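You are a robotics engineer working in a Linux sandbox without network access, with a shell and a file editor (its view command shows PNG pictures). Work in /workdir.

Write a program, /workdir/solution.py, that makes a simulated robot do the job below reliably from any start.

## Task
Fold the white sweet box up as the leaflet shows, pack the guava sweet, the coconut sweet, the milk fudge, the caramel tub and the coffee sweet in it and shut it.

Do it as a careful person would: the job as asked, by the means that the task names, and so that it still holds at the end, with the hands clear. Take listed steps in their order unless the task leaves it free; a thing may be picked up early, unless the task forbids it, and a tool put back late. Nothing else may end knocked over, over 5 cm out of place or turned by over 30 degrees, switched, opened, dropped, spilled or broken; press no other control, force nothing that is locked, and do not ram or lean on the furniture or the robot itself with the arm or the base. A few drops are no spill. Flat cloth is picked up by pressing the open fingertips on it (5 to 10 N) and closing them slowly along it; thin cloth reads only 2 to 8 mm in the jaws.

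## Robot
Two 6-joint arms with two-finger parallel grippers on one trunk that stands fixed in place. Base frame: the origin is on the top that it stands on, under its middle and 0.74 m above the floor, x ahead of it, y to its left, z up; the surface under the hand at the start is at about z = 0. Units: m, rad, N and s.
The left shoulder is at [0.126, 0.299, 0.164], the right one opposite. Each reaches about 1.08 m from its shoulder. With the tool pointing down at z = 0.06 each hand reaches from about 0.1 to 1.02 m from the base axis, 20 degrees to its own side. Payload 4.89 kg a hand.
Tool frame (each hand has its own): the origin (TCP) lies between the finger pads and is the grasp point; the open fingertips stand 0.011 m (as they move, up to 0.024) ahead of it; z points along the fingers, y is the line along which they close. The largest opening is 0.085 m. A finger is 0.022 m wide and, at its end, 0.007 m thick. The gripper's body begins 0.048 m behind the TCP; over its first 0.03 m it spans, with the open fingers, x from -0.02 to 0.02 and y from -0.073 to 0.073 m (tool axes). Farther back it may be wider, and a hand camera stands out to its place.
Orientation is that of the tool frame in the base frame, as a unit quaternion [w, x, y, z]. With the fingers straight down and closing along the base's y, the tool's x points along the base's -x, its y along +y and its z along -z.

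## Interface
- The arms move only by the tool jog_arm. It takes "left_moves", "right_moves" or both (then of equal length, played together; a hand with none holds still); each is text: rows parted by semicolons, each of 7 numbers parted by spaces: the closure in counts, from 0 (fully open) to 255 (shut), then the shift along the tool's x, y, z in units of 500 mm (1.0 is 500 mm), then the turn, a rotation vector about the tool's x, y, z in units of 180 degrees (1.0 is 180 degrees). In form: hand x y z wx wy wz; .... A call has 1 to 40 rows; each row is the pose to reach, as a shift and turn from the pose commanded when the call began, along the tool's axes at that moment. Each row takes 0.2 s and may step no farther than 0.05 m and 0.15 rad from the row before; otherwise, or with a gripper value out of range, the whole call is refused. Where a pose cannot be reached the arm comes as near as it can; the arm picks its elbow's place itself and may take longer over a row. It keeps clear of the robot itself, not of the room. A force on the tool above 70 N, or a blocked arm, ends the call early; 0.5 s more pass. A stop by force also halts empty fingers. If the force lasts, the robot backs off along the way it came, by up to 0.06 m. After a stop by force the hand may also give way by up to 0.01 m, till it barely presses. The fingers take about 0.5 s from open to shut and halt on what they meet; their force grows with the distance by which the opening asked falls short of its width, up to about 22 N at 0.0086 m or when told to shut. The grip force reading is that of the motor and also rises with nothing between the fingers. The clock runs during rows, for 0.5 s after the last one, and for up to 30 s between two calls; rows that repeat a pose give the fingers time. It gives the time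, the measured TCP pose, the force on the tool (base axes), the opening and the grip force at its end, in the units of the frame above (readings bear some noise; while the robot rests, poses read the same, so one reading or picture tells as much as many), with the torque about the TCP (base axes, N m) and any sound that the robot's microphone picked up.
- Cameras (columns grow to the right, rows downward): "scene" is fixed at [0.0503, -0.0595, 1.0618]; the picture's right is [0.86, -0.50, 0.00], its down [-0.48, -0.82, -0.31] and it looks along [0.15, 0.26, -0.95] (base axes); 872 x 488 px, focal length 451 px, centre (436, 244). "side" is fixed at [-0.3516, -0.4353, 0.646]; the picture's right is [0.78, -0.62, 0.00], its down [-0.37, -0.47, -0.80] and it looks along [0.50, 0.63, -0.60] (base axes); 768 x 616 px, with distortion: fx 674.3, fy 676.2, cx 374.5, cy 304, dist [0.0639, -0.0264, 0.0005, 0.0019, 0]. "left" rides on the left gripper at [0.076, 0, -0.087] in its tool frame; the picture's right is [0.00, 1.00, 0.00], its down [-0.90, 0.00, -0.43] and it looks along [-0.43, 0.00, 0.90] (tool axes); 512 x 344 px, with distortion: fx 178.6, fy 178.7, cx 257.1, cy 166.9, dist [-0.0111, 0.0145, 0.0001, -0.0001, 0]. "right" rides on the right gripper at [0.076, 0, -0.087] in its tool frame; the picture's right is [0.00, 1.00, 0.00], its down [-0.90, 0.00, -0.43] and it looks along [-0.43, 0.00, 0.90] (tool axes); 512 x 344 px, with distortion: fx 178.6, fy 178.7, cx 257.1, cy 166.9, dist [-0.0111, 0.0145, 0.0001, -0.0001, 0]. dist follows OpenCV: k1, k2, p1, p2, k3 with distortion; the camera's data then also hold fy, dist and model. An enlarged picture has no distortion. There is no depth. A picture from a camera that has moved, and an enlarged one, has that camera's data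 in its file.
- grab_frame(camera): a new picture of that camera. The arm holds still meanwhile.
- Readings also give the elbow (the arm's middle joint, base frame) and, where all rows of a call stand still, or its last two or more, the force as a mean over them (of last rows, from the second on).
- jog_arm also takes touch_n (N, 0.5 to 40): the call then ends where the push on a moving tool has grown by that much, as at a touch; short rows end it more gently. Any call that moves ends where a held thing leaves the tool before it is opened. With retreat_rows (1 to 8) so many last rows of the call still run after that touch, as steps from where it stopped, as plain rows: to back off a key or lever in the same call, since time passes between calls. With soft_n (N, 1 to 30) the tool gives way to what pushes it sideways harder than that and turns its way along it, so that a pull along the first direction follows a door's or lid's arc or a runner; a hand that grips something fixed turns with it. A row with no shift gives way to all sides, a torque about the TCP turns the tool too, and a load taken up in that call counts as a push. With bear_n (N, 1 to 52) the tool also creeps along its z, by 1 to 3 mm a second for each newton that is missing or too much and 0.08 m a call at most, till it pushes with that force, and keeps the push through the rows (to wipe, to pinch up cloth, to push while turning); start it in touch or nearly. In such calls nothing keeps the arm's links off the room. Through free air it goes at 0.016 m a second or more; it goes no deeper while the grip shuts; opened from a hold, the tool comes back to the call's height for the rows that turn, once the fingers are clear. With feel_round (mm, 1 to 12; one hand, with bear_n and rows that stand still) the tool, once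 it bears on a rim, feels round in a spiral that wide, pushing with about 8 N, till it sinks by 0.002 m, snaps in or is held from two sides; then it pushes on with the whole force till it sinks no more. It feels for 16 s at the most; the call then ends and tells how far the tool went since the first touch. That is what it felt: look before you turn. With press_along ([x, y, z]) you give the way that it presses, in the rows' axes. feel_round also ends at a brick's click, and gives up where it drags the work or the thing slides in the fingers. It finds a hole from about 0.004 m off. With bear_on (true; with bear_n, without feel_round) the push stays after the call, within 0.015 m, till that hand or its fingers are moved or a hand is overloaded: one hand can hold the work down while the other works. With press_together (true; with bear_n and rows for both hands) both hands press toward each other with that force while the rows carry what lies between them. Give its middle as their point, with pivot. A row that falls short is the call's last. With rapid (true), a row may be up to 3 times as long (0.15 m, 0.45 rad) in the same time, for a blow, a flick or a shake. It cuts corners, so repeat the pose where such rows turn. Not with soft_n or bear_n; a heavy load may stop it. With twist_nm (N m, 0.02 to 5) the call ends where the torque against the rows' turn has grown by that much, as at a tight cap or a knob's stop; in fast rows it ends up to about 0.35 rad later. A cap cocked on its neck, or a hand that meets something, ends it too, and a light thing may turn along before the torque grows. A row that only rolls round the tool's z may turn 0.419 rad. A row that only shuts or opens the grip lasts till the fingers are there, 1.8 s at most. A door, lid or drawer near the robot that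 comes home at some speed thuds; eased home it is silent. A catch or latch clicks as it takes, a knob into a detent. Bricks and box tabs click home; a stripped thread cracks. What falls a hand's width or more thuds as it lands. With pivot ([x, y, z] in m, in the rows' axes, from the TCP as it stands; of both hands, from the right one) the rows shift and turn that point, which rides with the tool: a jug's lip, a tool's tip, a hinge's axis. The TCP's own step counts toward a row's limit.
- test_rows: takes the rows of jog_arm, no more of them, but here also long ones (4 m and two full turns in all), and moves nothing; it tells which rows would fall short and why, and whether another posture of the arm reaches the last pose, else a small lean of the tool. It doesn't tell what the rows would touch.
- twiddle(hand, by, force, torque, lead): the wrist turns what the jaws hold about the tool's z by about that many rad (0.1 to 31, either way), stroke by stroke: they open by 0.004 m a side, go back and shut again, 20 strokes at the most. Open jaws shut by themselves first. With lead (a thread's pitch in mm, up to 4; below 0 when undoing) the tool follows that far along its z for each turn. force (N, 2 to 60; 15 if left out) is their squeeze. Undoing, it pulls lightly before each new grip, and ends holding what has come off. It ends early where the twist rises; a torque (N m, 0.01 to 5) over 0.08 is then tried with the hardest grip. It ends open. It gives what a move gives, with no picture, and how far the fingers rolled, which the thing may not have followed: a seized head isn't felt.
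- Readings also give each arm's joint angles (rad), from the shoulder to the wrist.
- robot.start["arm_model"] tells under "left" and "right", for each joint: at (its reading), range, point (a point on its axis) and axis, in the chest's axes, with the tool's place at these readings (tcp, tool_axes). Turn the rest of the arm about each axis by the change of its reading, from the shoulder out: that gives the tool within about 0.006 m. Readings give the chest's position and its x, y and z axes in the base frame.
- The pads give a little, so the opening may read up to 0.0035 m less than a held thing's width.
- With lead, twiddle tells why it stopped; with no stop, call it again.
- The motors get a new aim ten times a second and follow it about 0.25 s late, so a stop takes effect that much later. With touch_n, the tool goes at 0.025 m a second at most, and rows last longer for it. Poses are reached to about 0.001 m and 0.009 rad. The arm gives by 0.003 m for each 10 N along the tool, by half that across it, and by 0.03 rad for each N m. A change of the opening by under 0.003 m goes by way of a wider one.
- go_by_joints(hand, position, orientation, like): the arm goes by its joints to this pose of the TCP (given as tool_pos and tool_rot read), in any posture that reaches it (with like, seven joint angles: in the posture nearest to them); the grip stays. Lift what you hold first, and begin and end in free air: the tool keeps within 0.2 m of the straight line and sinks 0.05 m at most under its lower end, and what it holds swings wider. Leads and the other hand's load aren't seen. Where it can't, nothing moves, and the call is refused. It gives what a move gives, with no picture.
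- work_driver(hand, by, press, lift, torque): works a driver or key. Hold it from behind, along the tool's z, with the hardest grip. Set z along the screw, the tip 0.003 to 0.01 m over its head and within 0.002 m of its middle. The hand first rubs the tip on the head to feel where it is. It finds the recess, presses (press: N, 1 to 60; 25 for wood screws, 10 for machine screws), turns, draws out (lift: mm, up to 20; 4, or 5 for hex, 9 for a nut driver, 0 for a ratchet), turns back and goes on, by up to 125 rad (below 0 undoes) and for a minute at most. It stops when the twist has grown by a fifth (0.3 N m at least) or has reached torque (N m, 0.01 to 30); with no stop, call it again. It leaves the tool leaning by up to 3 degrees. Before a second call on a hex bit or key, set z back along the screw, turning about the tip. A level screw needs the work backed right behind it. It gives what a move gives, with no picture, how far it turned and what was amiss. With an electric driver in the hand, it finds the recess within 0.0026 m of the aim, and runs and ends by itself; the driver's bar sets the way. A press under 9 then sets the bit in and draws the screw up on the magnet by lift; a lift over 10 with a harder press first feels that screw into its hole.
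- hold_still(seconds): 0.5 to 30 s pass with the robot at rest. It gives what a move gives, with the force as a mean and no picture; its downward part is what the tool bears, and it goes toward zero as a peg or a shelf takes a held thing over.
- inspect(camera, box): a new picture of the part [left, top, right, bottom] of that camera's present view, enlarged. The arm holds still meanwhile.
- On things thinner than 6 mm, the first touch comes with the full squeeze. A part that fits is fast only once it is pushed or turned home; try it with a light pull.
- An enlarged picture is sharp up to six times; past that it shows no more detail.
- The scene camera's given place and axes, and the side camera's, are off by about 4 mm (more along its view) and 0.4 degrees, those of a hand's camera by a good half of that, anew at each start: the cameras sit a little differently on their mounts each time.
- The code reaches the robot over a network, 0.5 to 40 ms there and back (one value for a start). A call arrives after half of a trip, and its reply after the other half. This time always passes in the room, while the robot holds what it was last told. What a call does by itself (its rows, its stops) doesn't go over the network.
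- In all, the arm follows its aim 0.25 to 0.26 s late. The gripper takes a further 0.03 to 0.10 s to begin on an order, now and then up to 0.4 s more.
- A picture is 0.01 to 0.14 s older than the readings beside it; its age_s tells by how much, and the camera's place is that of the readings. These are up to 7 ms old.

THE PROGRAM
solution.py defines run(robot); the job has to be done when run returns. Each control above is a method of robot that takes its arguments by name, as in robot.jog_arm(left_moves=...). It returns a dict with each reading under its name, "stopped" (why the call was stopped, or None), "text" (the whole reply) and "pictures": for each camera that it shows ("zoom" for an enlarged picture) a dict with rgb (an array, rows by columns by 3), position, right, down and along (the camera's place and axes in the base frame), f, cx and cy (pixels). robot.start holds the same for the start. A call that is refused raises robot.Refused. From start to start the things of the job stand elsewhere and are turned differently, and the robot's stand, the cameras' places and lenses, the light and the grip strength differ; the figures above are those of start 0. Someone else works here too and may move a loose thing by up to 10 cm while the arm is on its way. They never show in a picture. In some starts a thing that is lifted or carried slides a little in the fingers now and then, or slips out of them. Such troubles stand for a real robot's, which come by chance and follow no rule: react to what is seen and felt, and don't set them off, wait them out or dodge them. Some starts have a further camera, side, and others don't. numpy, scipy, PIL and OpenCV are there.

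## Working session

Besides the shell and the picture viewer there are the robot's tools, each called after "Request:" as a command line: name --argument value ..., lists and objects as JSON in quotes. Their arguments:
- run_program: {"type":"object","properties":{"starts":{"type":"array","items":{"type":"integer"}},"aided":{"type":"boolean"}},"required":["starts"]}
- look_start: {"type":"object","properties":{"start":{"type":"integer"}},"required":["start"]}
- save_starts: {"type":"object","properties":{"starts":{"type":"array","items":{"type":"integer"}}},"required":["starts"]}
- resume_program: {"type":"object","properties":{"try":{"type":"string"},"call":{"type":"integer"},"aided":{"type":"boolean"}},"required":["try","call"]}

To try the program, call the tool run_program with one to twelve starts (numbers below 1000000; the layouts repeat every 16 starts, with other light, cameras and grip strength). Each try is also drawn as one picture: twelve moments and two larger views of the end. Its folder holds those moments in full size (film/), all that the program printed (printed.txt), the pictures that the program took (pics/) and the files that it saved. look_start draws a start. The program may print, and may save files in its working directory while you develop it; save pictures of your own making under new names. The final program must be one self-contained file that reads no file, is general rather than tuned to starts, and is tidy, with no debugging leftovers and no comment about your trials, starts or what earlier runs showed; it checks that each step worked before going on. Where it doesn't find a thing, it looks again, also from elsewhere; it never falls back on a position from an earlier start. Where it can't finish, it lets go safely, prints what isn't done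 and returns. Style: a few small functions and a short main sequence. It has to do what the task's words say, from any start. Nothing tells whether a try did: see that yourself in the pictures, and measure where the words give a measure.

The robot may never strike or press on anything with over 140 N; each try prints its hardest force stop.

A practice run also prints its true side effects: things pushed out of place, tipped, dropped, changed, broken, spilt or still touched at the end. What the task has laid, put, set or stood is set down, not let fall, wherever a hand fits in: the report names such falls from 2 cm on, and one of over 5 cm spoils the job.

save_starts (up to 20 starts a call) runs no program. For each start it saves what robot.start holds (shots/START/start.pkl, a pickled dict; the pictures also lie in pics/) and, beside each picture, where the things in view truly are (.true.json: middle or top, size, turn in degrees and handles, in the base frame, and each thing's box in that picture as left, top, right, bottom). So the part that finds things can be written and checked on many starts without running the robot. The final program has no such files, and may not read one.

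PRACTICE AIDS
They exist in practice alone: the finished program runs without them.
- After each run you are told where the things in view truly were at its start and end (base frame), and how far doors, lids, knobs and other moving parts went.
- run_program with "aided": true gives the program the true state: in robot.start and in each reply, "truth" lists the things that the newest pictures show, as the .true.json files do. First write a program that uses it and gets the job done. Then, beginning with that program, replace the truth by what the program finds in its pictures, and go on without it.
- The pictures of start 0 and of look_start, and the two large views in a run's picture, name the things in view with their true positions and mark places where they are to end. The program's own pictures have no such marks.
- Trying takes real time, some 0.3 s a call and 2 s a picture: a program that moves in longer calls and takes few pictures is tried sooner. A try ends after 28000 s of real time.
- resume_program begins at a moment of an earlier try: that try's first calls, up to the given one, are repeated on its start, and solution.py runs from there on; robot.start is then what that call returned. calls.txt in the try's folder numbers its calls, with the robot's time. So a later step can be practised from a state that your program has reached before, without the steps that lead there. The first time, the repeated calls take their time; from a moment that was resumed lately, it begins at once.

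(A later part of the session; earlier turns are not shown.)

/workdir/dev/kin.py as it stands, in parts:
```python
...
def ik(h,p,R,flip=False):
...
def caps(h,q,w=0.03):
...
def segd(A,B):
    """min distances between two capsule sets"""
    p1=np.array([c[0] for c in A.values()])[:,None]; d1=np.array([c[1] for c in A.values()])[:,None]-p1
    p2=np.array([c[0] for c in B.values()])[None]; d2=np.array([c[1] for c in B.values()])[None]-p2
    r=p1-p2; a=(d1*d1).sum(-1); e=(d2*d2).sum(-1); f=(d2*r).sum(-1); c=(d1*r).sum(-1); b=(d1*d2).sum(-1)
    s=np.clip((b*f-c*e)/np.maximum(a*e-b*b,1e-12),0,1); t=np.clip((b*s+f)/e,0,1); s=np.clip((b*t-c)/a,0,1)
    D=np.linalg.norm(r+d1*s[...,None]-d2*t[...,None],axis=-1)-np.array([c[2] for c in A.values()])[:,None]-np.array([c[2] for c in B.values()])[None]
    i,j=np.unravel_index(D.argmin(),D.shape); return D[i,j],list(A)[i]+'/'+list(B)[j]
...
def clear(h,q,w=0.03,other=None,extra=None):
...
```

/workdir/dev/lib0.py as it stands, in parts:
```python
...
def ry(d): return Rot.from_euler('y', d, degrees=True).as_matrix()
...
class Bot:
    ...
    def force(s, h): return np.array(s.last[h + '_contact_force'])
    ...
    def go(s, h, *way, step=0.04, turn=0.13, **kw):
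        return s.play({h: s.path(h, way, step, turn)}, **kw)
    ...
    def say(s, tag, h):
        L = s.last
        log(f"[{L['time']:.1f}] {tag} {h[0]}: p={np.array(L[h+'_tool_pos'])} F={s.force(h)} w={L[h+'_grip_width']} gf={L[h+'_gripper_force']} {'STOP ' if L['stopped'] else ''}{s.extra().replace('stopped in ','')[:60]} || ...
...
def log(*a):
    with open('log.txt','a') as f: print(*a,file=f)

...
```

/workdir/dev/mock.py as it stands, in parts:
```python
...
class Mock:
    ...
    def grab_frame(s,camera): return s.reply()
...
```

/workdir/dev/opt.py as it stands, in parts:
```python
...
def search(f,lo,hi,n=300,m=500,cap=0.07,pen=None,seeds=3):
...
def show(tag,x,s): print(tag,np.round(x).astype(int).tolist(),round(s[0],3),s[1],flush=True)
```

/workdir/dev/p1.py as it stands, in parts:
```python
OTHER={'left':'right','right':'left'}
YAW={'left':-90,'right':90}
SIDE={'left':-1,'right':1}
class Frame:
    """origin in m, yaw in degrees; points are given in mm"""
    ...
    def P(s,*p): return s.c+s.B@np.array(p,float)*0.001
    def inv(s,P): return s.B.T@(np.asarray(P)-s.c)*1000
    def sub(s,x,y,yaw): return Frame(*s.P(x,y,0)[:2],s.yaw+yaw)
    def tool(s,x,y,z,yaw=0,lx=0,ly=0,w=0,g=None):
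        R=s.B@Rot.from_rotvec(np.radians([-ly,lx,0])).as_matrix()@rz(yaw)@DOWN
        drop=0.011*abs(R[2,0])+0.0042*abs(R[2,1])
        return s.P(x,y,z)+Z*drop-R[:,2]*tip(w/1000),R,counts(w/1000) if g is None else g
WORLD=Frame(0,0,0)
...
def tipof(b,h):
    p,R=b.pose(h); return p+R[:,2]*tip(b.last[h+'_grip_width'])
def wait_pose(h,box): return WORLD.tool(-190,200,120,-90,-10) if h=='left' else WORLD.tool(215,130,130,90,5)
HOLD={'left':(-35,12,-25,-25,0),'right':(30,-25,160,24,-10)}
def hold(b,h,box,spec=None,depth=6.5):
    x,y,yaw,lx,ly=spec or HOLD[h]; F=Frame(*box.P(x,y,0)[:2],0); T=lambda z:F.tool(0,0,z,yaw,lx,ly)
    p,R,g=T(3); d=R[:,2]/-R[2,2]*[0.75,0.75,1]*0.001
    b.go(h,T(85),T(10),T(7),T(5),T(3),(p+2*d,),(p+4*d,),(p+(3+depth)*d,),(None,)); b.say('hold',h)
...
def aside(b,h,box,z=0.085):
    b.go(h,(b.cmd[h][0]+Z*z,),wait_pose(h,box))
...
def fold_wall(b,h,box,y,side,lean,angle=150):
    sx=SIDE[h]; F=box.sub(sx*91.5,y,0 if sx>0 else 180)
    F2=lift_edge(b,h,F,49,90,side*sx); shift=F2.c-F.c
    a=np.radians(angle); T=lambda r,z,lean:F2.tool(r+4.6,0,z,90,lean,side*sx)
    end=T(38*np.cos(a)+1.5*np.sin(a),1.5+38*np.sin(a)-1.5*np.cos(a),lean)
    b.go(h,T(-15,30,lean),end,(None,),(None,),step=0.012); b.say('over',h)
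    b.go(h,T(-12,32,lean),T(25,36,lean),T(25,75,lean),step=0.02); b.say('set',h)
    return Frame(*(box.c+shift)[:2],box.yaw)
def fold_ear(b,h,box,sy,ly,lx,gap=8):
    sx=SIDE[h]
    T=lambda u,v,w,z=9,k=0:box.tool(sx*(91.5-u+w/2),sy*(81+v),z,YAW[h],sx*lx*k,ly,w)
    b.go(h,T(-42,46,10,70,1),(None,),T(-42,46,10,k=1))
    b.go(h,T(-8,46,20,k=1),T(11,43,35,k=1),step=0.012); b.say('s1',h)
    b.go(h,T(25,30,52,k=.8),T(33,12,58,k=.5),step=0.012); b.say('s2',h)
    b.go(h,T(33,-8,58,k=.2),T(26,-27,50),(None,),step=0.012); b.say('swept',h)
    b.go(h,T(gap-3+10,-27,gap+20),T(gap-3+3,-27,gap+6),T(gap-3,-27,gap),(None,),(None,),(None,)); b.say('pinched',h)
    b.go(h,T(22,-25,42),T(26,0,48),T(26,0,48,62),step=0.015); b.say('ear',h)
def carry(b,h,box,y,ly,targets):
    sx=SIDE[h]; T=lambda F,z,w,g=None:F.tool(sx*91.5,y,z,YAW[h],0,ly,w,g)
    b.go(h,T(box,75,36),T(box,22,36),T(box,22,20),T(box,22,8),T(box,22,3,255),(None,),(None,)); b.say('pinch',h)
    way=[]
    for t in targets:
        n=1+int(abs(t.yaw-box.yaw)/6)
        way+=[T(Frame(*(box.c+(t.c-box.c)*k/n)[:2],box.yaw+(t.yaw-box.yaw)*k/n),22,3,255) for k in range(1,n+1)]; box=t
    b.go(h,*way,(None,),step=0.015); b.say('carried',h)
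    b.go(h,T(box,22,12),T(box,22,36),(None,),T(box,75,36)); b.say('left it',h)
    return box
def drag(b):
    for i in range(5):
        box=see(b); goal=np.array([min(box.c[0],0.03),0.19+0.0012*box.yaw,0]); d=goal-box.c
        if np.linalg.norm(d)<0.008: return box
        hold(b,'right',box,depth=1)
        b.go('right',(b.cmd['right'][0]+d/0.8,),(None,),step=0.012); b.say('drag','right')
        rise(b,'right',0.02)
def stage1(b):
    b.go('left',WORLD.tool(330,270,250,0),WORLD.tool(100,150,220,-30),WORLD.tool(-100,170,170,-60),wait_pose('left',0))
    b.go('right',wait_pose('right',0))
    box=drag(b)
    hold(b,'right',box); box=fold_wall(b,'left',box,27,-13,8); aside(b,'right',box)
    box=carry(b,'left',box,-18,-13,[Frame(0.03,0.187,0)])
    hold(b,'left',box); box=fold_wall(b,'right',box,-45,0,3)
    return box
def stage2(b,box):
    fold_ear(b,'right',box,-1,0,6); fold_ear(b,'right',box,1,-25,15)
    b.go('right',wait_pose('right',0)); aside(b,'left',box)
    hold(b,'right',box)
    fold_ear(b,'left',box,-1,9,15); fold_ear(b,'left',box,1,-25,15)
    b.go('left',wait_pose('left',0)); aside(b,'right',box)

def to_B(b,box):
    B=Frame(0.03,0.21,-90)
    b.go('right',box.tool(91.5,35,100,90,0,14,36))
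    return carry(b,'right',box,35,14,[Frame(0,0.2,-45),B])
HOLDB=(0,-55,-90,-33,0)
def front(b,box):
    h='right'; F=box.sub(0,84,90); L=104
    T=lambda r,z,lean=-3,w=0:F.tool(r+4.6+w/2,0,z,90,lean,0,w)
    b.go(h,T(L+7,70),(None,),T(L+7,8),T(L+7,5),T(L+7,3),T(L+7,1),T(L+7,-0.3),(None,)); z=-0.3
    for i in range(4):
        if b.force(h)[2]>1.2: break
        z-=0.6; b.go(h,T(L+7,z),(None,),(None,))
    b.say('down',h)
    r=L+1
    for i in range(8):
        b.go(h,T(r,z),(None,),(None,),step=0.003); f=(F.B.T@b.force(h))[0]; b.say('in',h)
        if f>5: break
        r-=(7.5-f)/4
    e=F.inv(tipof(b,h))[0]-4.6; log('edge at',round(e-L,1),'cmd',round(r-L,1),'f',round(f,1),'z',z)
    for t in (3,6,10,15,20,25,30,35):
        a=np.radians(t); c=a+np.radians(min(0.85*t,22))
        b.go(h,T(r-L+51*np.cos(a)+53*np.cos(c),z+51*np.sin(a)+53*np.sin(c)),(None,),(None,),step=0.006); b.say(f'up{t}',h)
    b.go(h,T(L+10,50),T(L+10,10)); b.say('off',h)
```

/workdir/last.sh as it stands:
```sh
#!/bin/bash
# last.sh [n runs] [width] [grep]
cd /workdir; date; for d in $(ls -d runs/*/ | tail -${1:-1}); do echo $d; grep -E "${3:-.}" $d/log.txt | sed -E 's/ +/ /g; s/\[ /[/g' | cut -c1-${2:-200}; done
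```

```bash
cd /workdir; ./last.sh 1 200
```

```text
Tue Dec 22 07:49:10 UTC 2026
runs/023_start12/
restored /workdir/runs/022_start12/states.txt
[80.8] s1 r: p=[0.1379 0.3018 0.0347] F=[2.3 0.3 -0.8] w=0.035 gf=0.1 || BOX [35, 187, 2] 180 t0; lfe=38; rs=71; ls=92
[82.1] s2 r: p=[0.1241 0.2706 0.0308] F=[-0.2 1.5 1.5] w=0.0582 gf=0.6 || BOX [34, 184, 2] 179 t0; lfe=113; rs=71; ls=91
[83.7] swept r: p=[0.1239 0.2323 0.0308] F=[0.9 0.8 0. ] w=0.0499 gf=0.1 || BOX [34, 184, 2] 179 t0; lfe=142; ls=72; rs=71; lbe=92
[85.8] pinched r: p=[0.1248 0.2302 0.0338] F=[0.7 0.9 1.2] w=0.0096 gf=15.5 || BOX [34, 185, 2] 179 t0; lfe=172; ls=88; rs=71; lbe=92
[87.8] ear r: p=[0.1234 0.2591 0.0841] F=[0.7 0.8 0.5] w=0.0478 gf=0.0 || BOX [34, 185, 2] 179 t0; lfe=93; rs=71; ls=69
[96.7] hold r: p=[0.0728 0.1579 0.0285] F=[4. -5.3 18.3] w=0.0003 gf=29.2 || BOX [34, 186, 2] 179 t0; lbe=92; ls=69; lfe=92; rs=71
[100.6] s1 l: p=[-0.0685 0.0676 0.0326] F=[-0.5 0.1 -1.2] w=0.035 gf=0.0 || BOX [34, 186, 2] 179 t0; rbe=41; lbe=92; ls=69; lfe=92; rs=84
[102.0] s2 l: p=[-0.0543 0.0985 0.0289] F=[0. -0.7 0.7] w=0.0589 gf=0.0 || BOX [34, 186, 2] 179 t0; rbe=101; lbe=92; ls=69; rs=82; lfe=92
[103.5] swept l: p=[-0.0549 0.1349 0.0288] F=[0.2 -1.3 1. ] w=0.0508 gf=0.2 || BOX [34, 187, 2] 179 t0; rbe=140; rs=72; lbe=92; ls=69; lfe=92
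[106.1] pinched l: p=[-0.0564 0.1375 0.0329] F=[-4.7 -3.2 0.1] w=0.0088 gf=7.3 || BOX [34, 187, 2] 179 t0; rbe=172; rs=89; lbe=92; ls=69; lfe=92
[108.0] ear l: p=[-0.0546 0.1107 0.0833] F=[0.5 0.2 -0.8] w=0.0483 gf=0.2 || BOX [34, 187, 2] 179 t0; rbe=93; lbe=92; ls=69; rs=68; lfe=92
[111.9] s1 l: p=[-0.0688 0.3024 0.0337] F=[-2.5 0.6 0.7] w=0.0352 gf=0.1 || BOX [34, 187, 2] 179 t0; rfe=36; lbe=92; ls=69; lfe=92; rs=92; rbe=92
[113.3] s2 l: p=[-0.0552 0.2764 0.0313] F=[-10. 16.2 13.6] w=0.0578 gf=0.1 || BOX [39, 178, 1] -179 t0; rfe=90; ls=69; lbe=92; rs=92; lfe=92; rbe=91
[114.8] swept l: p=[-0.0547 0.2322 0.031 ] F=[-0.3 -0.3 1.1] w=0.0502 gf=0.5 || BOX [39, 177, 2] -179 t0; rfe=143; rs=75; ls=69; lbe=92; lfe=92; rbe=91
[117.4] pinched l: p=[-0.055 0.2307 0.0345] F=[3.3 0. 0. ] w=0.0084 gf=12.0 || BOX [38, 177, 2] -179 t0; rfe=172; rs=86; ls=69; lbe=92; lfe=92; rbe=91
[119.3] ear l: p=[-0.0548 0.2614 0.0855] F=[0. 0.1 -0.4] w=0.049 gf=0.1 || BOX [38, 177, 2] -179 t0; rfe=94; ls=69; lbe=92; lfe=92; rs=70; rbe=91
 SHORT left 0.0044 
[128.6] pinch r: p=[0.1251 0.2288 0.0511] F=[-3.2 -1.4 10.6] w=0.0116 gf=37.0 || BOX [1, 185, 2] 178 t0; lfe=92; ls=44; lbe=92; rfe=94
[132.5] carried r: p=[0.0714 0.1193 0.0479] F=[-0.2 0.3 1.9] w=0.0001 gf=28.4 || BOX [-29, 219, 7] 116 t3; lfe=92; ls=27; lbe=92; rbe=91
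[134.3] left it r: p=[0.0711 0.1184 0.1002] F=[0.2 0.4 -1. ] w=0.0359 gf=0.1 || BOX [-28, 217, 10] 115 t9; lfe=92; ls=52; lbe=92; rbe=91; rfe=94; bw=-2
[141.2] hold l: p=[-0.0349 0.2102 0.0236] F=[-8.9 4.1 30. ] w=0.0 gf=28.3 || BOX [-27, 217, 1] 116 t0; ls=52; rs=56; lbe=92; rbe=91; lfe=92; rfe=94
[143.9] down r: p=[0.2296 0.2107 0.024 ] F=[-0.4 -0.8 3.1] w=0.0 gf=31.1 || BOX [-27, 217, 1] 116 t0; ls=52; rs=56; lbe=92; rbe=91; lfe=92; rfe=94
[145.3] in r: p=[0.2245 0.2108 0.024 ] F=[1.6 0.5 2.9] w=0.0 gf=31.2 || BOX [-27, 217, 1] 116 t0; ls=52; rs=56; lbe=92; rbe=91; lfe=92; rfe=94
[146.4] in r: p=[0.2217 0.2102 0.0242] F=[1.4 0.9 2.5] w=0.0 gf=31.5 || BOX [-27, 217, 1] 116 t0; ls=52; rs=56; lbe=92; rbe=91; lfe=92; rfe=94
[147.6] in r: p=[0.2197 0.2105 0.0241] F=[1.5 0.7 4.4] w=0.0 gf=31.6 || BOX [-27, 216, 1] 116 t0; ls=52; rs=56; lbe=92; rbe=91; lfe=92; rfe=94
[148.8] in r: p=[0.219 0.2105 0.0241] F=[2.7 -0.3 4.7] w=0.0 gf=31.7 || BOX [-27, 216, 1] 116 t0; ls=52; rs=56; lbe=92; rbe=91; lfe=92; rfe=94
[149.9] in r: p=[0.2175 0.2099 0.0241] F=[1.6 0.7 3.6] w=0.0 gf=31.6 || BOX [-27, 216, 1] 116 t0; ls=52; rs=56; lbe=92; rbe=91; lfe=92; rfe=94
[151.1] in r: p=[0.2155 0.2097 0.0239] F=[1.7 0.2 2.7] w=0.0 gf=31.4 || BOX [-27, 216, 1] 116 t0; ls=52; rs=56; lbe=92; rbe=91; lfe=92; rfe=94
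[152.2] in r: p=[0.2146 0.2093 0.0241] F=[1. 0.6 1.9] w=0.0 gf=31.1 || BOX [-27, 216, 1] 116 t0; ls=52; rs=56; lbe=92; rbe=91; lfe=92; rfe=94
[153.3] in r: p=[0.213 0.2097 0.024 ] F=[1.7 -0.9 3. ] w=0.0 gf=31.0 || BOX [-27, 216, 1] 116 t0; ls=52; rs=56; lbe=92; rbe=91; lfe=92; rfe=94
edge at -8.3 cmd -10.7 f 1.7 z -0.3
[154.7] up3 r: p=[0.2109 0.2102 0.0308] F=[0.2 0.2 0.7] w=0.0 gf=31.2 || BOX [-27, 216, 1] 116 t0; ls=52; rs=56; lbe=92; rbe=91; lfe=92; rfe=94
[156.1] up6 r: p=[0.2103 0.2102 0.0382] F=[-0.8 -0.2 -0.1] w=0.0 gf=31.8 || BOX [-27, 216, 1] 116 t0; ls=52; rs=56; lbe=92; rbe=91; lfe=92; rfe=94
[157.4] up10 r: p=[0.2074 0.2111 0.0496] F=[0.4 -0.2 -1. ] w=0.0 gf=31.4 || BOX [-27, 216, 1] 116 t0; ls=52; rs=56; lbe=92; rbe=91; lfe=92; rfe=94
[158.9] up15 r: p=[0.2037 0.2109 0.0608] F=[-0.1 0.2 -0.6] w=0.0 gf=31.5 || BOX [-27, 216, 1] 116 t0; ls=52; rs=56; lbe=92; rbe=91; lfe=92; rfe=94
[160.5] up20 r: p=[0.1979 0.2108 0.0713] F=[0.1 0.1 0.4] w=0.0 gf=31.0 || BOX [-27, 216, 1] 116 t0; ls=52; rs=56; lbe=92; rbe=91; lfe=92; rfe=94
[162.1] up25 r: p=[0.19 0.2109 0.0819] F=[-0.4 -1.4 0. ] w=0.0 gf=31.3 || BOX [-27, 216, 1] 116 t0; ls=52; rs=56; lbe=92; rbe=91; lfe=92; rfe=94
[163.4] up30 r: p=[0.1854 0.2102 0.0901] F=[-0.4 0. 0.6] w=0.0 gf=31.6 || BOX [-27, 216, 1] 116 t0; ls=52; rs=56; lbe=92; rbe=91; lfe=92; rfe=94
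[164.8] up35 r: p=[0.1782 0.2111 0.0963] F=[0.4 0.3 -0.1] w=0.0 gf=31.2 || BOX [-27, 216, 1] 116 t0; ls=52; rs=56; lbe=92; rbe=91; lfe=92; rfe=94
 SHORT right 0.0041 
[165.9] off r: p=[0.2344 0.2073 0.034 ] F=[0.8 -0.7 0.4] w=0.0 gf=31.3 || BOX [-27, 216, 1] 116 t0; ls=52; rs=56; lbe=92; rbe=91; lfe=92; rfe=95
```

```bash
cd /workdir/dev; cat > o21.py <<'EOF'
from opt import *
import lib0
exec(open('lib0.py').read()); exec(open('p1.py').read())
def ear_poses(h,box,sy,ly,lx):
    sx=SIDE[h]
    T=lambda u,v,w,z=9,k=0:(box.tool(sx*(91.5-u+w/2),sy*(81+v),z,YAW[h],sx*lx*k,ly,w),w/1000)
    return [T(-42,46,10,70,1),T(-42,46,10,k=1),T(-8,46,20,k=1),T(14,42,38,k=1),T(34,26,60,k=.8),T(33,8,58,k=.5),T(26,-27,50),T(5,-27,8),T(26,0,48,62)]
def ev(h,box,sy,ly,lx):
    o=OTHER[h]; x,y,yaw,a,c=HOLD[o]; P=Frame(*box.P(x,y,0)[:2],0).tool(0,0,3,yaw,a,c); C=caps(o,ik(o,P[0],P[1]),0)
    return min((clear(h,ik(h,p[0],p[1]),w,other=C),i) for i,(p,w) in enumerate(ear_poses(h,box,sy,ly,lx)))
for h in ('left','right'):
  for sy,ys,lys in ((1,(0.15,0.16),(0,-5,-10,-15)),(-1,(0.19,0.20),(0,5,10))):
    for y in ys:
        print(h,sy,y,[(ly,)+(lambda c:(round(float(c[0][0]),3),c[0][1],c[1]))(ev(h,Frame(0.03,y,0),sy,ly,15)) for ly in lys])
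EOF
python3 o21.py
```

```text
left 1 0.15 [(0, 0.013, 'cam/shoulder', 8), (-5, 0.026, 'cam/shoulder', 8), (-10, 0.04, 'cam/shoulder', 8), (-15, 0.05, 'cam/shoulder', 4)]
left 1 0.16 [(0, 0.003, 'cam/shoulder', 8), (-5, 0.016, 'cam/shoulder', 8), (-10, 0.03, 'cam/shoulder', 8), (-15, 0.041, 'cam/shoulder', 4)]
left -1 0.19 [(0, 0.036, 'w3/bracket', 3), (5, 0.046, 'w3/bracket', 3), (10, 0.04, 'w1/base', 6)]
left -1 0.2 [(0, 0.044, 'w1/w3(o)', 4), (5, 0.048, 'w1/w3(o)', 4), (10, 0.031, 'w1/base', 6)]
right 1 0.15 [(0, -0.006, 'w3/w1(o)', 8), (-5, -0.003, 'w3/w1(o)', 8), (-10, 0.003, 'w3/w1(o)', 8), (-15, 0.012, 'w3/w1(o)', 8)]
right 1 0.16 [(0, -0.006, 'w3/w1(o)', 8), (-5, -0.003, 'w3/w1(o)', 8), (-10, 0.003, 'w3/w1(o)', 8), (-15, 0.011, 'w3/w1(o)', 8)]
right -1 0.19 [(0, 0.068, 'w2/w1(o)', 6), (5, 0.049, 'w2/w1(o)', 6), (10, 0.032, 'w2/w1(o)', 7)]
right -1 0.2 [(0, 0.067, 'w2/w1(o)', 6), (5, 0.048, 'w2/w1(o)', 6), (10, 0.03, 'w2/w1(o)', 7)]
```

```bash
cd /workdir/dev; cat > o22.py <<'EOF'
exec(open('o21.py').read().split("for h in ('left','right'):\n  for")[0])
box=Frame(0.03,0.153,0)
def f(x):
    P=Frame(*box.P(x[0],x[1],0)[:2],0).tool(0,0,3,x[2],x[3],x[4]); q=ik('left',P[0],P[1])
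    if q is None: return (-1,'noik')
    C=caps('left',q,0); w=clear('left',q,0)
    return min([w]+[min(segd(c,C),cc) for c,cc in W])
for ly in (0,-6):
    W=[(caps('right',ik('right',p[0],p[1]),w),clear('right',ik('right',p[0],p[1]),w)) for p,w in ear_poses('right',box,1,ly,12)]
    print(ly); search(f,[-45,-30,-100,-28,-25],[0,40,60,0,20],pen=lambda x:0.0002*np.hypot(x[3],x[4]))
EOF
tail -5 opt.py; python3 o22.py
```

```text
    return best[0],best[1][1]
OTHER={'left':'right','right':'left'}
def frame(x,y,yaw):
    B=rz(yaw); c=np.array([x,y,0]); return (lambda *p:c+B@np.array(p)*0.001),B
def show(tag,x,s): print(tag,np.round(x).astype(int).tolist(),round(s[0],3),s[1],flush=True)
0
-6
```

```bash
cd /workdir/dev; sed -i 's/print(ly); search(\(.*\))$/show(ly,*search(\1))/' o22.py; python3 o22.py
```

```text
0 [-45, 29, -63, -28, 15] 0.024 w3/w1
-6 [-43, 27, -43, -7, 4] 0.023 w1/base
```

```bash
cd /workdir/dev; python3 - <<'EOF'
p='/workdir/dev/p1.py'; s=open(p).read()
a=s.index("def fold_ear("); e=s.index("def drag(")
s=s[:a]+'''def fold_ear(b,h,box,sy,ly,lx,gap=8):
    sx=SIDE[h]
    T=lambda u,v,w,z=9,k=0:box.tool(sx*(91.5-u+w/2),sy*(81+v),z,YAW[h],sx*lx*k,ly,w)
    b.go(h,T(-42,46,10,75,1),(None,),T(-42,46,10,k=1))
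    b.go(h,T(-8,46,20,k=1),T(14,42,38,k=1),T(34,26,60,k=1),T(33,8,60,k=.6),step=0.012); b.say('s2',h)
    b.go(h,T(31,-10,58,k=.2),T(26,-27,52),(None,),step=0.012); b.say('swept',h)
    b.go(h,T(gap-3+10,-27,gap+20),T(gap-3+3,-27,gap+6),T(gap-3,-27,gap),(None,),(None,),(None,)); b.say('pinched',h)
    b.go(h,T(22,-25,44),T(26,0,52),T(26,0,52,75),step=0.015); b.say('ear',h)
class Grasp:
    def __init__(s,b,h,box,y,ly):
        s.b,s.h,s.box=b,h,box; sx=SIDE[h]
        s.T=T=lambda F,u,z,w,g=None:F.tool(sx*(91.5-u),y,z,YAW[h],0,ly,w,g)
        b.go(h,T(box,-12,80,48),(None,),T(box,-12,22,48),T(box,-4,22,24),T(box,0,22,8),T(box,0,22,3,255),(None,),(None,)); b.say('pinch',h)
    def carry(s,*targets):
        way=[]; box=s.box
        for t in targets:
            n=1+int(abs(t.yaw-box.yaw)/6)
            way+=[s.T(Frame(*(box.c+(t.c-box.c)*k/n)[:2],box.yaw+(t.yaw-box.yaw)*k/n),0,22,3,255) for k in range(1,n+1)]; box=t
        s.b.go(s.h,*way,(None,),step=0.015); s.b.say('carried',s.h); s.box=box
        return box
    def release(s):
        T=s.T; s.b.go(s.h,T(s.box,0,22,12),T(s.box,-10,22,44),(None,),T(s.box,-10,80,44)); s.b.say('left it',s.h)
'''+s[e:]
a=s.index("def stage1("); e=s.index("HOLDB=")
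s=s[:a]+'''def stage1(b):
    b.go('left',WORLD.tool(330,270,250,0),WORLD.tool(100,150,220,-30),WORLD.tool(-100,170,170,-60),wait_pose('left',0))
    b.go('right',wait_pose('right',0))
    box=drag(b)
    hold(b,'right',box); box=fold_wall(b,'left',box,27,-13,8); aside(b,'right',box)
    g=Grasp(b,'left',box,-18,-13); box=g.carry(Frame(0.03,0.192,0)); g.release()
    hold(b,'left',box); box=fold_wall(b,'right',box,-45,0,3)
    return box
def stage2(b,box):
    fold_ear(b,'right',box,-1,0,12)
    aside(b,'left',box); g=Grasp(b,'right',box,25,12)
    fold_ear(b,'left',box,-1,5,15)
    box=g.carry(Frame(0.03,0.153,0))
    fold_ear(b,'left',box,1,-10,15)
    b.go('left',wait_pose('left',0),WORLD.tool(-250,330,150,-90,-10))
    box=g.carry(Frame(0.02,0.195,-15),Frame(0,0.195,-45),Frame(0.01,0.195,-70),Frame(0.03,0.205,-90))
    g.release(); b.go('right',WORLD.tool(200,100,100,0))
    hold(b,'left',box,HOLDB)
    fold_ear(b,'right',box,1,0,12)
    return box
'''+s[e:]
open(p,'w').write(s)
EOF
cat > e16.py <<'EOF'
def run(robot):
    b=Bot(robot); box=stage1(b); box=stage2(b,box); front(b,box); robot.grab_frame(camera='scene')
EOF
cat lib0.py p1.py e16.py > ../solution.py; python3 mock.py 12
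```

```text
TIGHT 51 (0.023, 'w1/w2(o)', 'left', 5, ((-0.132), (0.067), (0.067))) ['run:243', 'stage2:214', 'fold_ear:177']
TIGHT 52 (-0.024, 'w1/w2(o)', 'left', 8, ((-0.078), (0.105), (0.029))) ['run:243', 'stage2:214', 'fold_ear:178']
TIGHT 53 (-0.046, 'w1/w3(o)', 'left', 3, ((-0.078), (0.14), (0.03))) ['run:243', 'stage2:214', 'fold_ear:179']
TIGHT 54 (-0.047, 'w1/w3(o)', 'left', 0, ((-0.077), (0.14), (0.033))) ['run:243', 'stage2:214', 'fold_ear:180']
TIGHT 55 (-0.059, 'w1/w2(o)', 'left', 4, ((-0.078), (0.113), (0.057))) ['run:243', 'stage2:214', 'fold_ear:181']
TIGHT 56 (-0.035, 'w2/w1(o)', 'right', 0, ((0.11), (0.209), (0.048))) ['run:243', 'stage2:215', 'carry:192']
TIGHT 57 (-0.01, 'w1/w3(o)', 'left', 0, ((-0.086), (0.145), (0.097))) ['run:243', 'stage2:216', 'fold_ear:177']
TIGHT 58 (-0.006, 'w1/w2(o)', 'left', 8, ((-0.061), (0.239), (0.03))) ['run:243', 'stage2:216', 'fold_ear:178']
TIGHT 59 (-0.032, 'w1/w2(o)', 'left', 3, ((-0.062), (0.203), (0.031))) ['run:243', 'stage2:216', 'fold_ear:179']
TIGHT 60 (-0.032, 'w1/w2(o)', 'left', 0, ((-0.061), (0.203), (0.034))) ['run:243', 'stage2:216', 'fold_ear:180']
TIGHT 61 (-0.031, 'w1/w2(o)', 'left', 0, ((-0.062), (0.205), (0.032))) ['run:243', 'stage2:216', 'fold_ear:181']
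TIGHT 62 (0.013, 'w1/w3(o)', 'left', 0, ((-0.095), (0.223), (0.109))) ['run:243', 'stage2:217', 'go:61']
start 12 time 165 calls 93
```

```bash
cd /workdir/dev; cat > o23.py <<'EOF'
exec(open('o21.py').read().split("for h in ('left','right'):\n  for")[0])
A=Frame(0.03,0.192,0); A2=Frame(0.03,0.153,0)
def cc(h,box,sy,ly,lx): return [(caps(h,ik(h,p[0],p[1]),w),clear(h,ik(h,p[0],p[1]),w)) for p,w in ear_poses(h,box,sy,ly,lx)]
W=[(A,cc('left',A,-1,3,15)),(A2,cc('left',A2,1,-10,15))]
print([min(c[1] for c in w) for _,w in W])
def pin(F,y,ly,lx): return F.tool(91.5+20*np.tan(np.radians(lx)),y,22,90,lx,ly,3)
for y in (-10,10,30):
  for ly in (-10,0,10):
    out=[]
    for lx in (0,15,25):
        r=[]
        for F,w in W:
            P=pin(F,y,ly,lx); q=ik('right',P[0],P[1]); C=caps('right',q,0.003)
            r.append(min(segd(c,C)[0] for c,_ in w))
        out.append(np.round(r,3).tolist())
    b=[round(clear('right',ik('right',*pin(Frame(x,0.205,-90),y,ly,-10)[:2]),0.04)[0],3) for x in (-0.023,0.03)]
    print(y,ly,out,np.array(b))
EOF
python3 o23.py
```

```text
[(np.float64(0.04366149892197995), 'w3/bracket'), (np.float64(0.03679928710702582), 'cam/shoulder')]
-10 -10 [[0.004, 0.069], [0.059, 0.095], [0.092, 0.114]] [0.03  0.024]
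-10 0 [[-0.018, 0.041], [0.047, 0.084], [0.084, 0.109]] [0.024 0.043]
-10 10 [[-0.04, -0.001], [0.027, 0.056], [0.066, 0.097]] [0.04  0.066]
10 -10 [[-0.005, 0.059], [0.051, 0.087], [0.087, 0.107]] [0.024 0.03 ]
10 0 [[-0.031, 0.022], [0.039, 0.071], [0.076, 0.103]] [0.028 0.055]
10 10 [[-0.04, -0.017], [0.019, 0.046], [0.057, 0.088]] [0.051 0.069]
30 -10 [[-0.015, 0.047], [0.046, 0.082], [0.081, 0.103]] [0.023 0.039]
30 0 [[-0.04, 0.004], [0.031, 0.059], [0.07, 0.096]] [0.036 0.068]
30 10 [[-0.044, -0.03], [0.011, 0.038], [0.049, 0.08]] [0.064 0.074]
```

```bash
cd /workdir/dev; python3 - <<'EOF'
p='/workdir/dev/p1.py'; s=open(p).read()
a=s.index("class Grasp"); e=s.index("def drag(")
s=s[:a]+'''class Grasp:
    def __init__(s,b,h,box,y,ly,lean):
        s.b,s.h,s.box,s.lean,s.y,s.ly=b,h,box,lean,y,ly
        b.go(h,s.T(box,85,40),(None,),s.T(box,22,40),s.T(box,22,20),s.T(box,22,8),s.T(box,22,3,255),(None,),(None,)); b.say('pinch',h)
    def T(s,F,r,w,g=None,lean=None,out=0):
        lean=s.lean if lean is None else lean; sx=SIDE[s.h]; a=np.radians(lean)
        p,R,g=F.tool(0,0,0,YAW[s.h],0,s.ly,w,g); Q=F.B@ry(sx*lean)@F.B.T
        return F.P(sx*(91.5+out),s.y,1.5)+Q@(p-F.c+Z*r/1000),Q@R,g
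    def carry(s,*targets,lean=None):
        way=[]; box=s.box
        for t in targets:
            n=1+int(abs(t.yaw-box.yaw)/6)
            way+=[Frame(*(box.c+(t.c-box.c)*k/n)[:2],box.yaw+(t.yaw-box.yaw)*k/n) for k in range(1,n+1)]; box=t
        lean=s.lean if lean is None else lean
        s.b.go(s.h,*[s.T(F,22,3,255,l) for F,l in zip(way,np.linspace(s.lean,lean,len(way)+1)[1:])],(None,),step=0.015); s.b.say('carried',s.h); s.box=box; s.lean=lean
        return box
    def release(s):
        o=10-s.lean/2; s.b.go(s.h,s.T(s.box,22,12),s.T(s.box,22,44,out=o),(None,),s.T(s.box,85,44,out=o)); s.b.say('left it',s.h)
'''+s[e:]
s=s.replace("Grasp(b,'left',box,-18,-13)","Grasp(b,'left',box,-18,-10,18)").replace("Grasp(b,'right',box,25,12)","Grasp(b,'right',box,35,8,24)").replace("Frame(0.03,0.205,-90))","Frame(0.03,0.205,-90),lean=3)").replace("fold_ear(b,'left',box,-1,5,15)","fold_ear(b,'left',box,-1,3,15)")
open(p,'w').write(s)
EOF
cat lib0.py p1.py e16.py > ../solution.py; python3 mock.py 12
```

```text
TIGHT 61 (0.033, 'cam/shoulder', 'left', 3, ((-0.062), (0.23), (0.044))) ['run:247', 'stage2:220', 'fold_ear:181']
start 12 time 165 calls 93
```

Request:
run_program --starts '[12]' --aided true

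```text
start 12: the program ran to its end; ended at 153 s after 77 calls; force stops 1, the hardest at 70 N; side effects: sweet box is still touched; picture: runs/024_start12/film.png
truly, at the start (base frame, m): white sweet box middle [0.085, 0.176, 0.002], turned -179.0 degrees; guava sweet middle [0.299, 0.297, 0.018], turned -86.0 degrees; white sweet box inside top [0.085, 0.175, 0.003], turned -179.0 degrees; coconut sweet middle [0.299, 0.207, 0.018], turned -90.0 degrees; milk fudge middle [0.298, 0.117, 0.018], turned -96.0 degrees; caramel tub middle [0.298, 0.027, 0.018], turned -90.0 degrees; coffee sweet middle [0.298, -0.063, 0.018], turned -87.0 degrees; sweet box leaflet middle [0.513, 0.045, 0.133], turned -73.0 degrees; yellow face cloth middle [0.356, 0.613, 0.02], its own corners [[0.258, 0.627, 0.003], [0.335, 0.555, 0.003], [0.529, 0.632, 0.003], [0.325, 0.723, 0.005]], 34% lying open; sweets board middle [0.298, 0.117, 0.005], turned -90.0 degrees; white sweet box left front ear middle [0.2, 0.288, 0.002], turned to -0.0 degrees (shut 90.0, open 0.0); white sweet box left back ear middle [0.203, 0.07, 0.002], turned to 0.0 degrees (shut 90.0, open 0.0); white sweet box left lid wing middle [0.195, -0.037, 0.002], turned to 0.0 degrees (shut 90.0, open 0.0)
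truly, at the end (base frame, m): white sweet box middle [0.027, 0.205, 0.001], turned 90.0 degrees; guava sweet middle [0.299, 0.297, 0.018], turned -86.0 degrees; white sweet box inside top [0.025, 0.205, 0.003], turned 90.0 degrees; coconut sweet middle [0.299, 0.207, 0.018], turned -90.0 degrees; milk fudge middle [0.298, 0.117, 0.018], turned -96.0 degrees; caramel tub middle [0.298, 0.027, 0.018], turned -90.0 degrees; coffee sweet middle [0.298, -0.063, 0.018], turned -87.0 degrees; white sweet box inner wall middle [0.191, 0.206, 0.002], turned to -0.5 degrees (shut 90.0, open 0.0); white sweet box back wall middle [-0.082, 0.205, 0.002], turned to 0.3 degrees (shut 90.0, open 0.0); white sweet box wall top middle [0.163, 0.206, 0.002], turned to -0.4 degrees (shut 90.0, open 0.0); white sweet box left back ear middle [-0.054, 0.129, 0.035], turned to 88.9 degrees (shut 90.0, open 0.0); white sweet box front wall middle [0.135, 0.206, 0.002], turned to 0.9 degrees (shut 90.0, open 0.0); sweets board middle [0.298, 0.117, 0.005], turned -90.0 degrees; white sweet box left side middle [0.027, 0.104, 0.024], turned to 67.5 degrees (shut 90.0, open 0.0); white sweet box right side middle [0.026, 0.305, 0.025], turned to 71.3 degrees (shut 90.0, open 0.0); white sweet box left front ear middle [0.106, 0.132, 0.035], turned to 93.2 degrees (shut 90.0, open 0.0)
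truly, parts that move: white sweet box left front ear turns from 90 (shut) to 0 (open) degrees: -0 at the start, -12.9 to 172 on the way, 93.2 at the end; white sweet box left back ear turns from 90 (shut) to 0 (open) degrees: 0 at the start, -11.5 to 169.9 on the way, 88.9 at the end; white sweet box left lid wing turns from 90 (shut) to 0 (open) degrees: 0 at the start, 0 to 0.1 on the way, 0.1 at the end; white sweet box right side turns from 90 (shut) to 0 (open) degrees: 0 at the start, 0 to 140 on the way, 71.3 at the end; white sweet box right front ear turns from 90 (shut) to 0 (open) degrees: -0 at the start, -10.5 to 172 on the way, 92 at the end; white sweet box right back ear turns from 90 (shut) to 0 (open) degrees: 0 at the start, -10.5 to 172 on the way, 93.1 at the end; white sweet box front wall turns from 90 (shut) to 0 (open) degrees: -0 at the start, -0 to 12.5 on the way, 0.9 at the end; white sweet box wall top turns from 90 (shut) to 0 (open) degrees: -0 at the start, -0.4 to 8.9 on the way, -0.4 at the end
```

```bash
cd /workdir; ./last.sh 1 180 | tail -n +10
```

```text
[32.3] again l: p=[-0.1076 0.212 0.028 ] F=[-2. 0.9 0.6] w=0.0 gf=31.4 || BOX [38, 196, 2] -178 t0; rs=7
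[34.4] second l: p=[-0.0837 0.2132 0.0628] F=[-14.6 4.4 14. ] w=0.0 gf=31.2 || BOX [39, 196, 1] -178 t0; rs=56
[36.4] over l: p=[-0.0342 0.2137 0.0486] F=[-9.9 -0.7 5. ] w=0.0 gf=31.4 || BOX [39, 196, 2] -178 t0; rs=140; rfe=-10; rbe=-10
[38.1] set l: p=[-0.09 0.2116 0.0991] F=[-0.5 -0.8 0. ] w=0.0 gf=31.5 || BOX [39, 196, 2] -178 t0; rs=71
[44.6] pinch l: p=[-0.0695 0.168 0.0468] F=[-0.3 -0.7 0.3] w=0.0026 gf=33.2 || BOX [36, 196, 2] -178 t0; rs=72
[45.6] carried l: p=[-0.0762 0.1698 0.0466] F=[-0.3 0.4 3.3] w=0.0026 gf=33.2 || BOX [30, 194, 2] 180 t0; rs=72
[47.7] left it l: p=[-0.0955 0.1706 0.1025] F=[0.7 0.5 -0.7] w=0.0443 gf=0.0 || BOX [30, 194, 2] 180 t0; rs=71
[51.9] hold l: p=[-0.0135 0.204 0.0282] F=[-8.5 7.7 29.9] w=0.0002 gf=29.3 || BOX [30, 194, 2] 180 t0; rs=71
[55.4] down r: p=[0.1817 0.1473 0.0239] F=[0. -0.3 3.2] w=0.0 gf=31.8 || BOX [30, 194, 2] 180 t0; rs=71
[58.1] edge r: p=[0.174 0.1475 0.024 ] F=[10.6 -1.5 1.9] w=0.0 gf=31.1 || BOX [30, 193, 2] 180 t0; rs=71
edge at 0.4 cmd -3.4 f 10.6 z -0.8999999999999999
[60.4] first r: p=[0.1663 0.1469 0.0498] F=[10.4 -1.4 2.1] w=0.0 gf=31.1 || BOX [30, 193, 1] 180 t0; rs=71; ls=32
[62.0] again r: p=[0.1746 0.1462 0.0257] F=[3.3 -1.1 1.9] w=0.0 gf=31.0 || BOX [30, 193, 1] 180 t0; rs=71; ls=5
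[64.1] second r: p=[0.1521 0.1464 0.0609] F=[12.2 -3.9 8.2] w=0.0 gf=30.8 || BOX [30, 193, 1] 180 t0; rs=71; ls=56
[66.1] over r: p=[0.0981 0.1475 0.0496] F=[5.8 -0.6 6.5] w=0.0 gf=31.8 || BOX [30, 193, 1] 180 t0; ls=140; rs=71; lbe=-12; lfe=-13
[67.8] set r: p=[0.153 0.1465 0.0999] F=[0.9 0.9 0.6] w=0.0 gf=31.4 || BOX [30, 193, 2] 180 t0; rs=71; ls=72
[71.9] s2 r: p=[0.1219 0.1042 0.0283] F=[-0.4 -1.1 0.2] w=0.0595 gf=0.7 || BOX [30, 193, 2] 180 t0; lbe=98; rs=71; ls=79
[73.5] swept r: p=[0.122 0.1374 0.0292] F=[-0.4 -0.4 -0.3] w=0.0518 gf=0.3 || BOX [31, 193, 2] 180 t0; lbe=144; ls=69; rs=71
[74.5] pinched r: p=[0.1214 0.138 0.0311] F=[0.4 -0.3 0.3] w=0.0142 gf=0.5 STOP row 2 (left hand): the force on the tool passed its limit at || BOX [31, 192, 2] 179 t0; lbe=170; ls
[76.6] ear r: p=[0.121 0.1108 0.0948] F=[0.1 -0.7 0.1] w=0.0522 gf=0.1 || BOX [31, 191, 2] 179 t0; rs=71; lbe=90; ls=64
[83.1] pinch r: p=[0.1409 0.2311 0.0434] F=[0.1 0.4 0.4] w=0.0028 gf=33.9 || BOX [31, 190, 2] 180 t0; ls=66; lbe=89; rs=71
[87.6] s2 l: p=[-0.0627 0.1037 0.0277] F=[0.3 -1.5 0.4] w=0.0595 gf=0.0 || BOX [31, 190, 2] 180 t0; rbe=103; ls=66; rs=81; lbe=89
[89.1] swept l: p=[-0.061 0.1372 0.0289] F=[0.4 0.1 0.5] w=0.0518 gf=0.0 || BOX [31, 190, 2] 180 t0; rbe=144; ls=66; rs=69; lbe=89
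[91.1] pinched l: p=[-0.0595 0.1402 0.0316] F=[3.2 -0.8 0. ] w=0.0086 gf=15.5 || BOX [30, 190, 3] 180 t1; rbe=172; ls=67; rs=88; lbe=89
[93.2] ear l: p=[-0.0613 0.1121 0.0962] F=[-1.2 -0.4 0.6] w=0.0517 gf=0.1 || BOX [31, 189, 2] 180 t0; ls=66; rbe=94; rs=66; lbe=89
[94.6] carried r: p=[0.142 0.1917 0.0439] F=[-0.2 -1. 0.1] w=0.003 gf=33.6 || BOX [32, 150, 2] -180 t0; ls=66; rbe=94; rs=66; lbe=89
[99.1] s2 l: p=[-0.0613 0.2398 0.0279] F=[0.6 1.2 0.8] w=0.0597 gf=0.1 || BOX [32, 149, 2] -179 t0; rfe=100; ls=66; rs=86; lbe=89; rbe=94
[100.6] swept l: p=[-0.0603 0.2033 0.0295] F=[0.4 0.3 0.6] w=0.0523 gf=0.6 || BOX [32, 149, 2] -180 t0; rfe=143; ls=66; rs=73; lbe=89; rbe=94
[103.1] pinched l: p=[-0.0591 0.2032 0.0333] F=[4.2 0.6 0.4] w=0.0078 gf=5.8 || BOX [30, 150, 3] -180 t1; rfe=172; ls=66; rs=88; lbe=89; rbe=94
[105.2] ear l: p=[-0.0613 0.2304 0.0974] F=[0.3 -0.8 0.5] w=0.0517 gf=0.0 || BOX [32, 150, 2] -180 t0; ls=66; rfe=93; rs=68; lbe=89; rbe=94
[111.7] carried r: p=[0.0673 0.1104 0.0474] F=[0.5 -0.5 0.8] w=0.0028 gf=33.6 || BOX [26, 204, 2] 90 t0; ls=87; lbe=89; rfe=92; bw=-1
[113.6] left it r: p=[0.0672 0.1002 0.1107] F=[0.4 0.1 0.3] w=0.0441 gf=0.0 || BOX [25, 207, 2] 91 t0; ls=72; lbe=89; rfe=92; bw=-1
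[118.7] hold l: p=[-0.0356 0.2036 0.0236] F=[-9. 4.2 30.3] w=0.0 gf=31.3 || BOX [25, 207, 1] 91 t0; lbe=89; rbe=93; ls=72; rs=71; l=-1; rfe=92
[122.7] s2 r: p=[0.1189 0.1138 0.0297] F=[0.7 1.5 2.3] w=0.0606 gf=2.0 || BOX [25, 207, 1] 91 t0; lfe=91; lbe=89; rbe=93; ls=80; rs=71
[124.2] swept r: p=[0.085 0.1132 0.0302] F=[0.9 -0.7 -0.5] w=0.0523 gf=0.6 || BOX [25, 207, 1] 91 t0; lfe=144; ls=69; lbe=89; rbe=93; rs=71
[126.3] pinched r: p=[0.0841 0.1158 0.0334] F=[-1.5 3.6 -0.2] w=0.0078 gf=7.2 || BOX [26, 205, 1] 90 t0; lfe=172; ls=89; lbe=89; rbe=93; rs=71
[128.5] ear r: p=[0.1101 0.1128 0.0953] F=[-0.8 0.4 0.6] w=0.0523 gf=0.1 || BOX [26, 205, 1] 90 t0; lfe=94; lbe=89; rbe=93; ls=68; rs=71; l=-2
[134.4] down r: p=[0.2287 0.206 0.0241] F=[0.1 -1. 1.5] w=0.0001 gf=31.5 || BOX [26, 205, 1] 90 t0; lbe=89; rbe=93; ls=68; rs=71
[135.8] in r: p=[0.2232 0.2054 0.0242] F=[0. 0. -0.5] w=0.0001 gf=31.9 || BOX [26, 205, 1] 90 t0; lbe=89; rbe=93; ls=68; rs=71
[136.9] in r: p=[0.2211 0.2051 0.0243] F=[0. -0.6 0.2] w=0.0001 gf=31.3 || BOX [26, 205, 1] 90 t0; lbe=89; rbe=93; ls=68; rs=71
[138.1] in r: p=[0.219 0.2049 0.0241] F=[1.8 1.5 2.6] w=0.0001 gf=31.6 || BOX [27, 205, 1] 90 t0; lbe=89; rbe=93; ls=68; rs=71
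[139.2] in r: p=[0.2181 0.205 0.0242] F=[1. -0.5 1.1] w=0.0001 gf=31.6 || BOX [27, 205, 1] 90 t0; lbe=89; rbe=93; ls=68; rs=71
[140.3] in r: p=[0.2176 0.205 0.0241] F=[5.5 0.9 0.9] w=0.0001 gf=31.3 || BOX [27, 205, 1] 90 t0; lbe=89; rbe=93; ls=68; rs=71
edge at -3.6 cmd -5.8 f 5.5 z -0.8999999999999999
[141.7] up3 r: p=[0.2173 0.2051 0.0305] F=[7. 1.4 0. ] w=0.0001 gf=31.6 || BOX [27, 205, 1] 90 t0; iw=1; wt=2; lbe=89; rbe=93; fw=2; ls=68; rs=71
[143.1] up6 r: p=[0.2162 0.2048 0.0388] F=[5.4 0.3 -0.3] w=0.0001 gf=31.3 || BOX [27, 205, 1] 90 t0; iw=3; wt=4; lbe=89; rbe=93; fw=5; ls=68; rs=71
[144.4] up10 r: p=[0.2145 0.2043 0.0479] F=[4.2 1.5 0.8] w=0.0001 gf=30.8 || BOX [27, 205, 1] 90 t0; iw=5; wt=6; lbe=89; rbe=93; fw=8; ls=68; rs=71
[145.9] up15 r: p=[0.2097 0.2042 0.0603] F=[3.9 -0.4 0. ] w=0.0001 gf=31.5 || BOX [27, 205, 1] 90 t0; iw=8; wt=9; lbe=89; rbe=93; fw=12; ls=68; rs=71; lfe=93
[147.5] up20 r: p=[0.2016 0.2051 0.0722] F=[0.3 0.7 0.1] w=0.0001 gf=31.8 || BOX [27, 205, 1] 90 t0; lbe=89; rbe=93; fw=1; ls=68; rs=71; rfe=92
[149.1] up25 r: p=[0.1944 0.2052 0.0826] F=[0.3 0.7 -0.2] w=0.0001 gf=31.8 || BOX [27, 205, 1] 90 t0; lbe=89; rbe=93; fw=1; ls=68; rs=71; rfe=92
[150.4] up30 r: p=[0.1887 0.2054 0.0903] F=[-0.2 -0.3 -0.2] w=0.0001 gf=31.5 || BOX [27, 205, 1] 90 t0; lbe=89; rbe=93; fw=1; ls=68; rs=71; rfe=92
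[151.8] up35 r: p=[0.1828 0.2045 0.0964] F=[-0.1 -0.1 0.1] w=0.0001 gf=31.0 || BOX [27, 205, 1] 90 t0; lbe=89; rbe=93; fw=1; ls=68; rs=71; lfe=93
[152.9] off r: p=[0.2311 0.2011 0.0345] F=[0.8 0.3 -0.3] w=0.0001 gf=31.8 || BOX [27, 205, 1] 90 t0; lbe=89; rbe=93; fw=1; ls=68; rs=71
```

```bash
cd /workdir/dev; grep -n "128.5 s" ../runs/024_start12/calls.txt; python3 - <<'EOF'
p='/workdir/dev/p1.py'; s=open(p).read()
a=s.index("def front(")
s=s[:a]+'''def front(b,box):
    h='right'; F=box.sub(0,84,90); L=104
    T=lambda r,z,roll=0,bias=-5,y=0:F.tool(r+5.4,y,z,90+bias,-2,roll)
    b.go(h,T(L+7,70),(None,),T(L+7,8),T(L+7,5),T(L+7,3),T(L+7,1),T(L+7,-0.3),(None,)); z=-0.3
    for i in range(4):
        if b.force(h)[2]>1.2: break
        z-=0.6; b.go(h,T(L+7,z),(None,),(None,))
    r=L-1
    for i in range(8):
        b.go(h,T(r,z),(None,),(None,),step=0.003); f=(F.B.T@b.force(h))[0]
        if f>6: break
        r-=(9-f)/3
    e=F.inv(tipof(b,h))[0]-5.4; log('edge at',round(e-L,1),'cmd',round(r-L,1),'f',round(f,1),'z',z)
    F=F.sub(e-L,0,0); r-=e-L
    b.go(h,T(r,z+1,10),T(r,z+2,20),T(r-0.5,z+3,30),(None,),(None,)); b.say('rolled',h)
    for d,zz in ((2,10),(6,20),(13,32),(24,42),(40,50)):
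        b.go(h,T(r-d,zz,30,0),(None,),(None,),step=0.006); b.say(f'up{zz}',h)
    return F
def roll_over(b,F):
    h='right'; T=lambda r,z,w=0,lean=0:F.tool(r+4.2+w/2,0,z,90,lean,0,w)
    for r,z in ((40,62),(10,72),(-15,72),(-35,68)):
        b.go(h,T(r,z),(None,),step=0.01); b.say(f'at{r}',h)
'''
open(p,'w').write(s)
EOF
cat > e16.py <<'EOF'
def run(robot):
    b=Bot(robot); box=Frame(0.028,0.205,-90); F=front(b,box); roll_over(b,F); robot.grab_frame(camera='right')
EOF
cat lib0.py p1.py e16.py > ../solution.py; python3 mock.py 024_start12:128.5
```

```text
60:60 128.5 s jog_arm
TIGHT 21 (0.023, 'w3/w1(o)', 'right', 3, ((0.103), (0.204), (0.096))) ['run:251', 'roll_over:249', 'go:61']
TIGHT 22 (0.0, 'w3/w1(o)', 'right', 2, ((0.078), (0.204), (0.096))) ['run:251', 'roll_over:249', 'go:61']
TIGHT 23 (-0.017, 'w3/w1(o)', 'right', 2, ((0.058), (0.205), (0.092))) ['run:251', 'roll_over:249', 'go:61']
start 024_start12:128.5 time 33 calls 23
```

```bash
cd /workdir/dev; cat > o24.py <<'EOF'
exec(open('o21.py').read().split("for h in ('left','right'):\n  for")[0])
def f(x):
    out=[]
    for bx in (-0.023,0.03):
        box=Frame(bx,0.205,-90); F=box.sub(0,84,90)
        P=Frame(*box.P(x[0],x[1],0)[:2],0).tool(0,0,3,x[2],x[3],x[4]); q=ik('left',P[0],P[1])
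        if q is None: return (-1,'noik')
        C=caps('left',q,0); out.append(clear('left',q,0))
        out.append((C['cam'][1][2]-0.026,'camlow'))
        for r,z,w,lean in ((-40,65,40,LEAN),(-45,40,60,LEAN),(-8,8,10,0)):
            P=F.tool(r+w/2,x[5],z,90,lean,x[6],w); q=ik('right',P[0],P[1]); out.append(clear('right',q,w/1000,other=C))
        for p,w in ear_poses('right',box,1,0,12)[4::2]: out.append(clear('right',ik('right',p[0],p[1]),w,other=C))
    return min(out)
for LEAN,roll in ((12,0),(12,15)):
    show((LEAN,roll),*search(f,[-45,-62,-180,-38,-25,-20,roll-.1],[45,-20,60,-10,25,20,roll+.1],n=150,m=330,pen=lambda x:0.0002*np.hypot(x[3],x[4])))
EOF
python3 o24.py
```

```text
(12, 0) [-18, -62, 9, -28, 0, -20, 0] 0.017 w2/tube
(12, 15) [-39, -60, 14, -31, 1, -20, 15] 0.017 w2/tube
```

```bash
cd /workdir/dev; sed -i "s/ear_poses('right',box,1,0,12)/ear_poses('right',box,1,12,8)/" o24.py; python3 o24.py
```

```text
(12, 0) [-45, -62, 38, -35, 0, 0, 0] 0.043 palm/bracket
(12, 15) [-44, -62, 60, -37, 2, -6, 15] 0.043 palm/bracket
```

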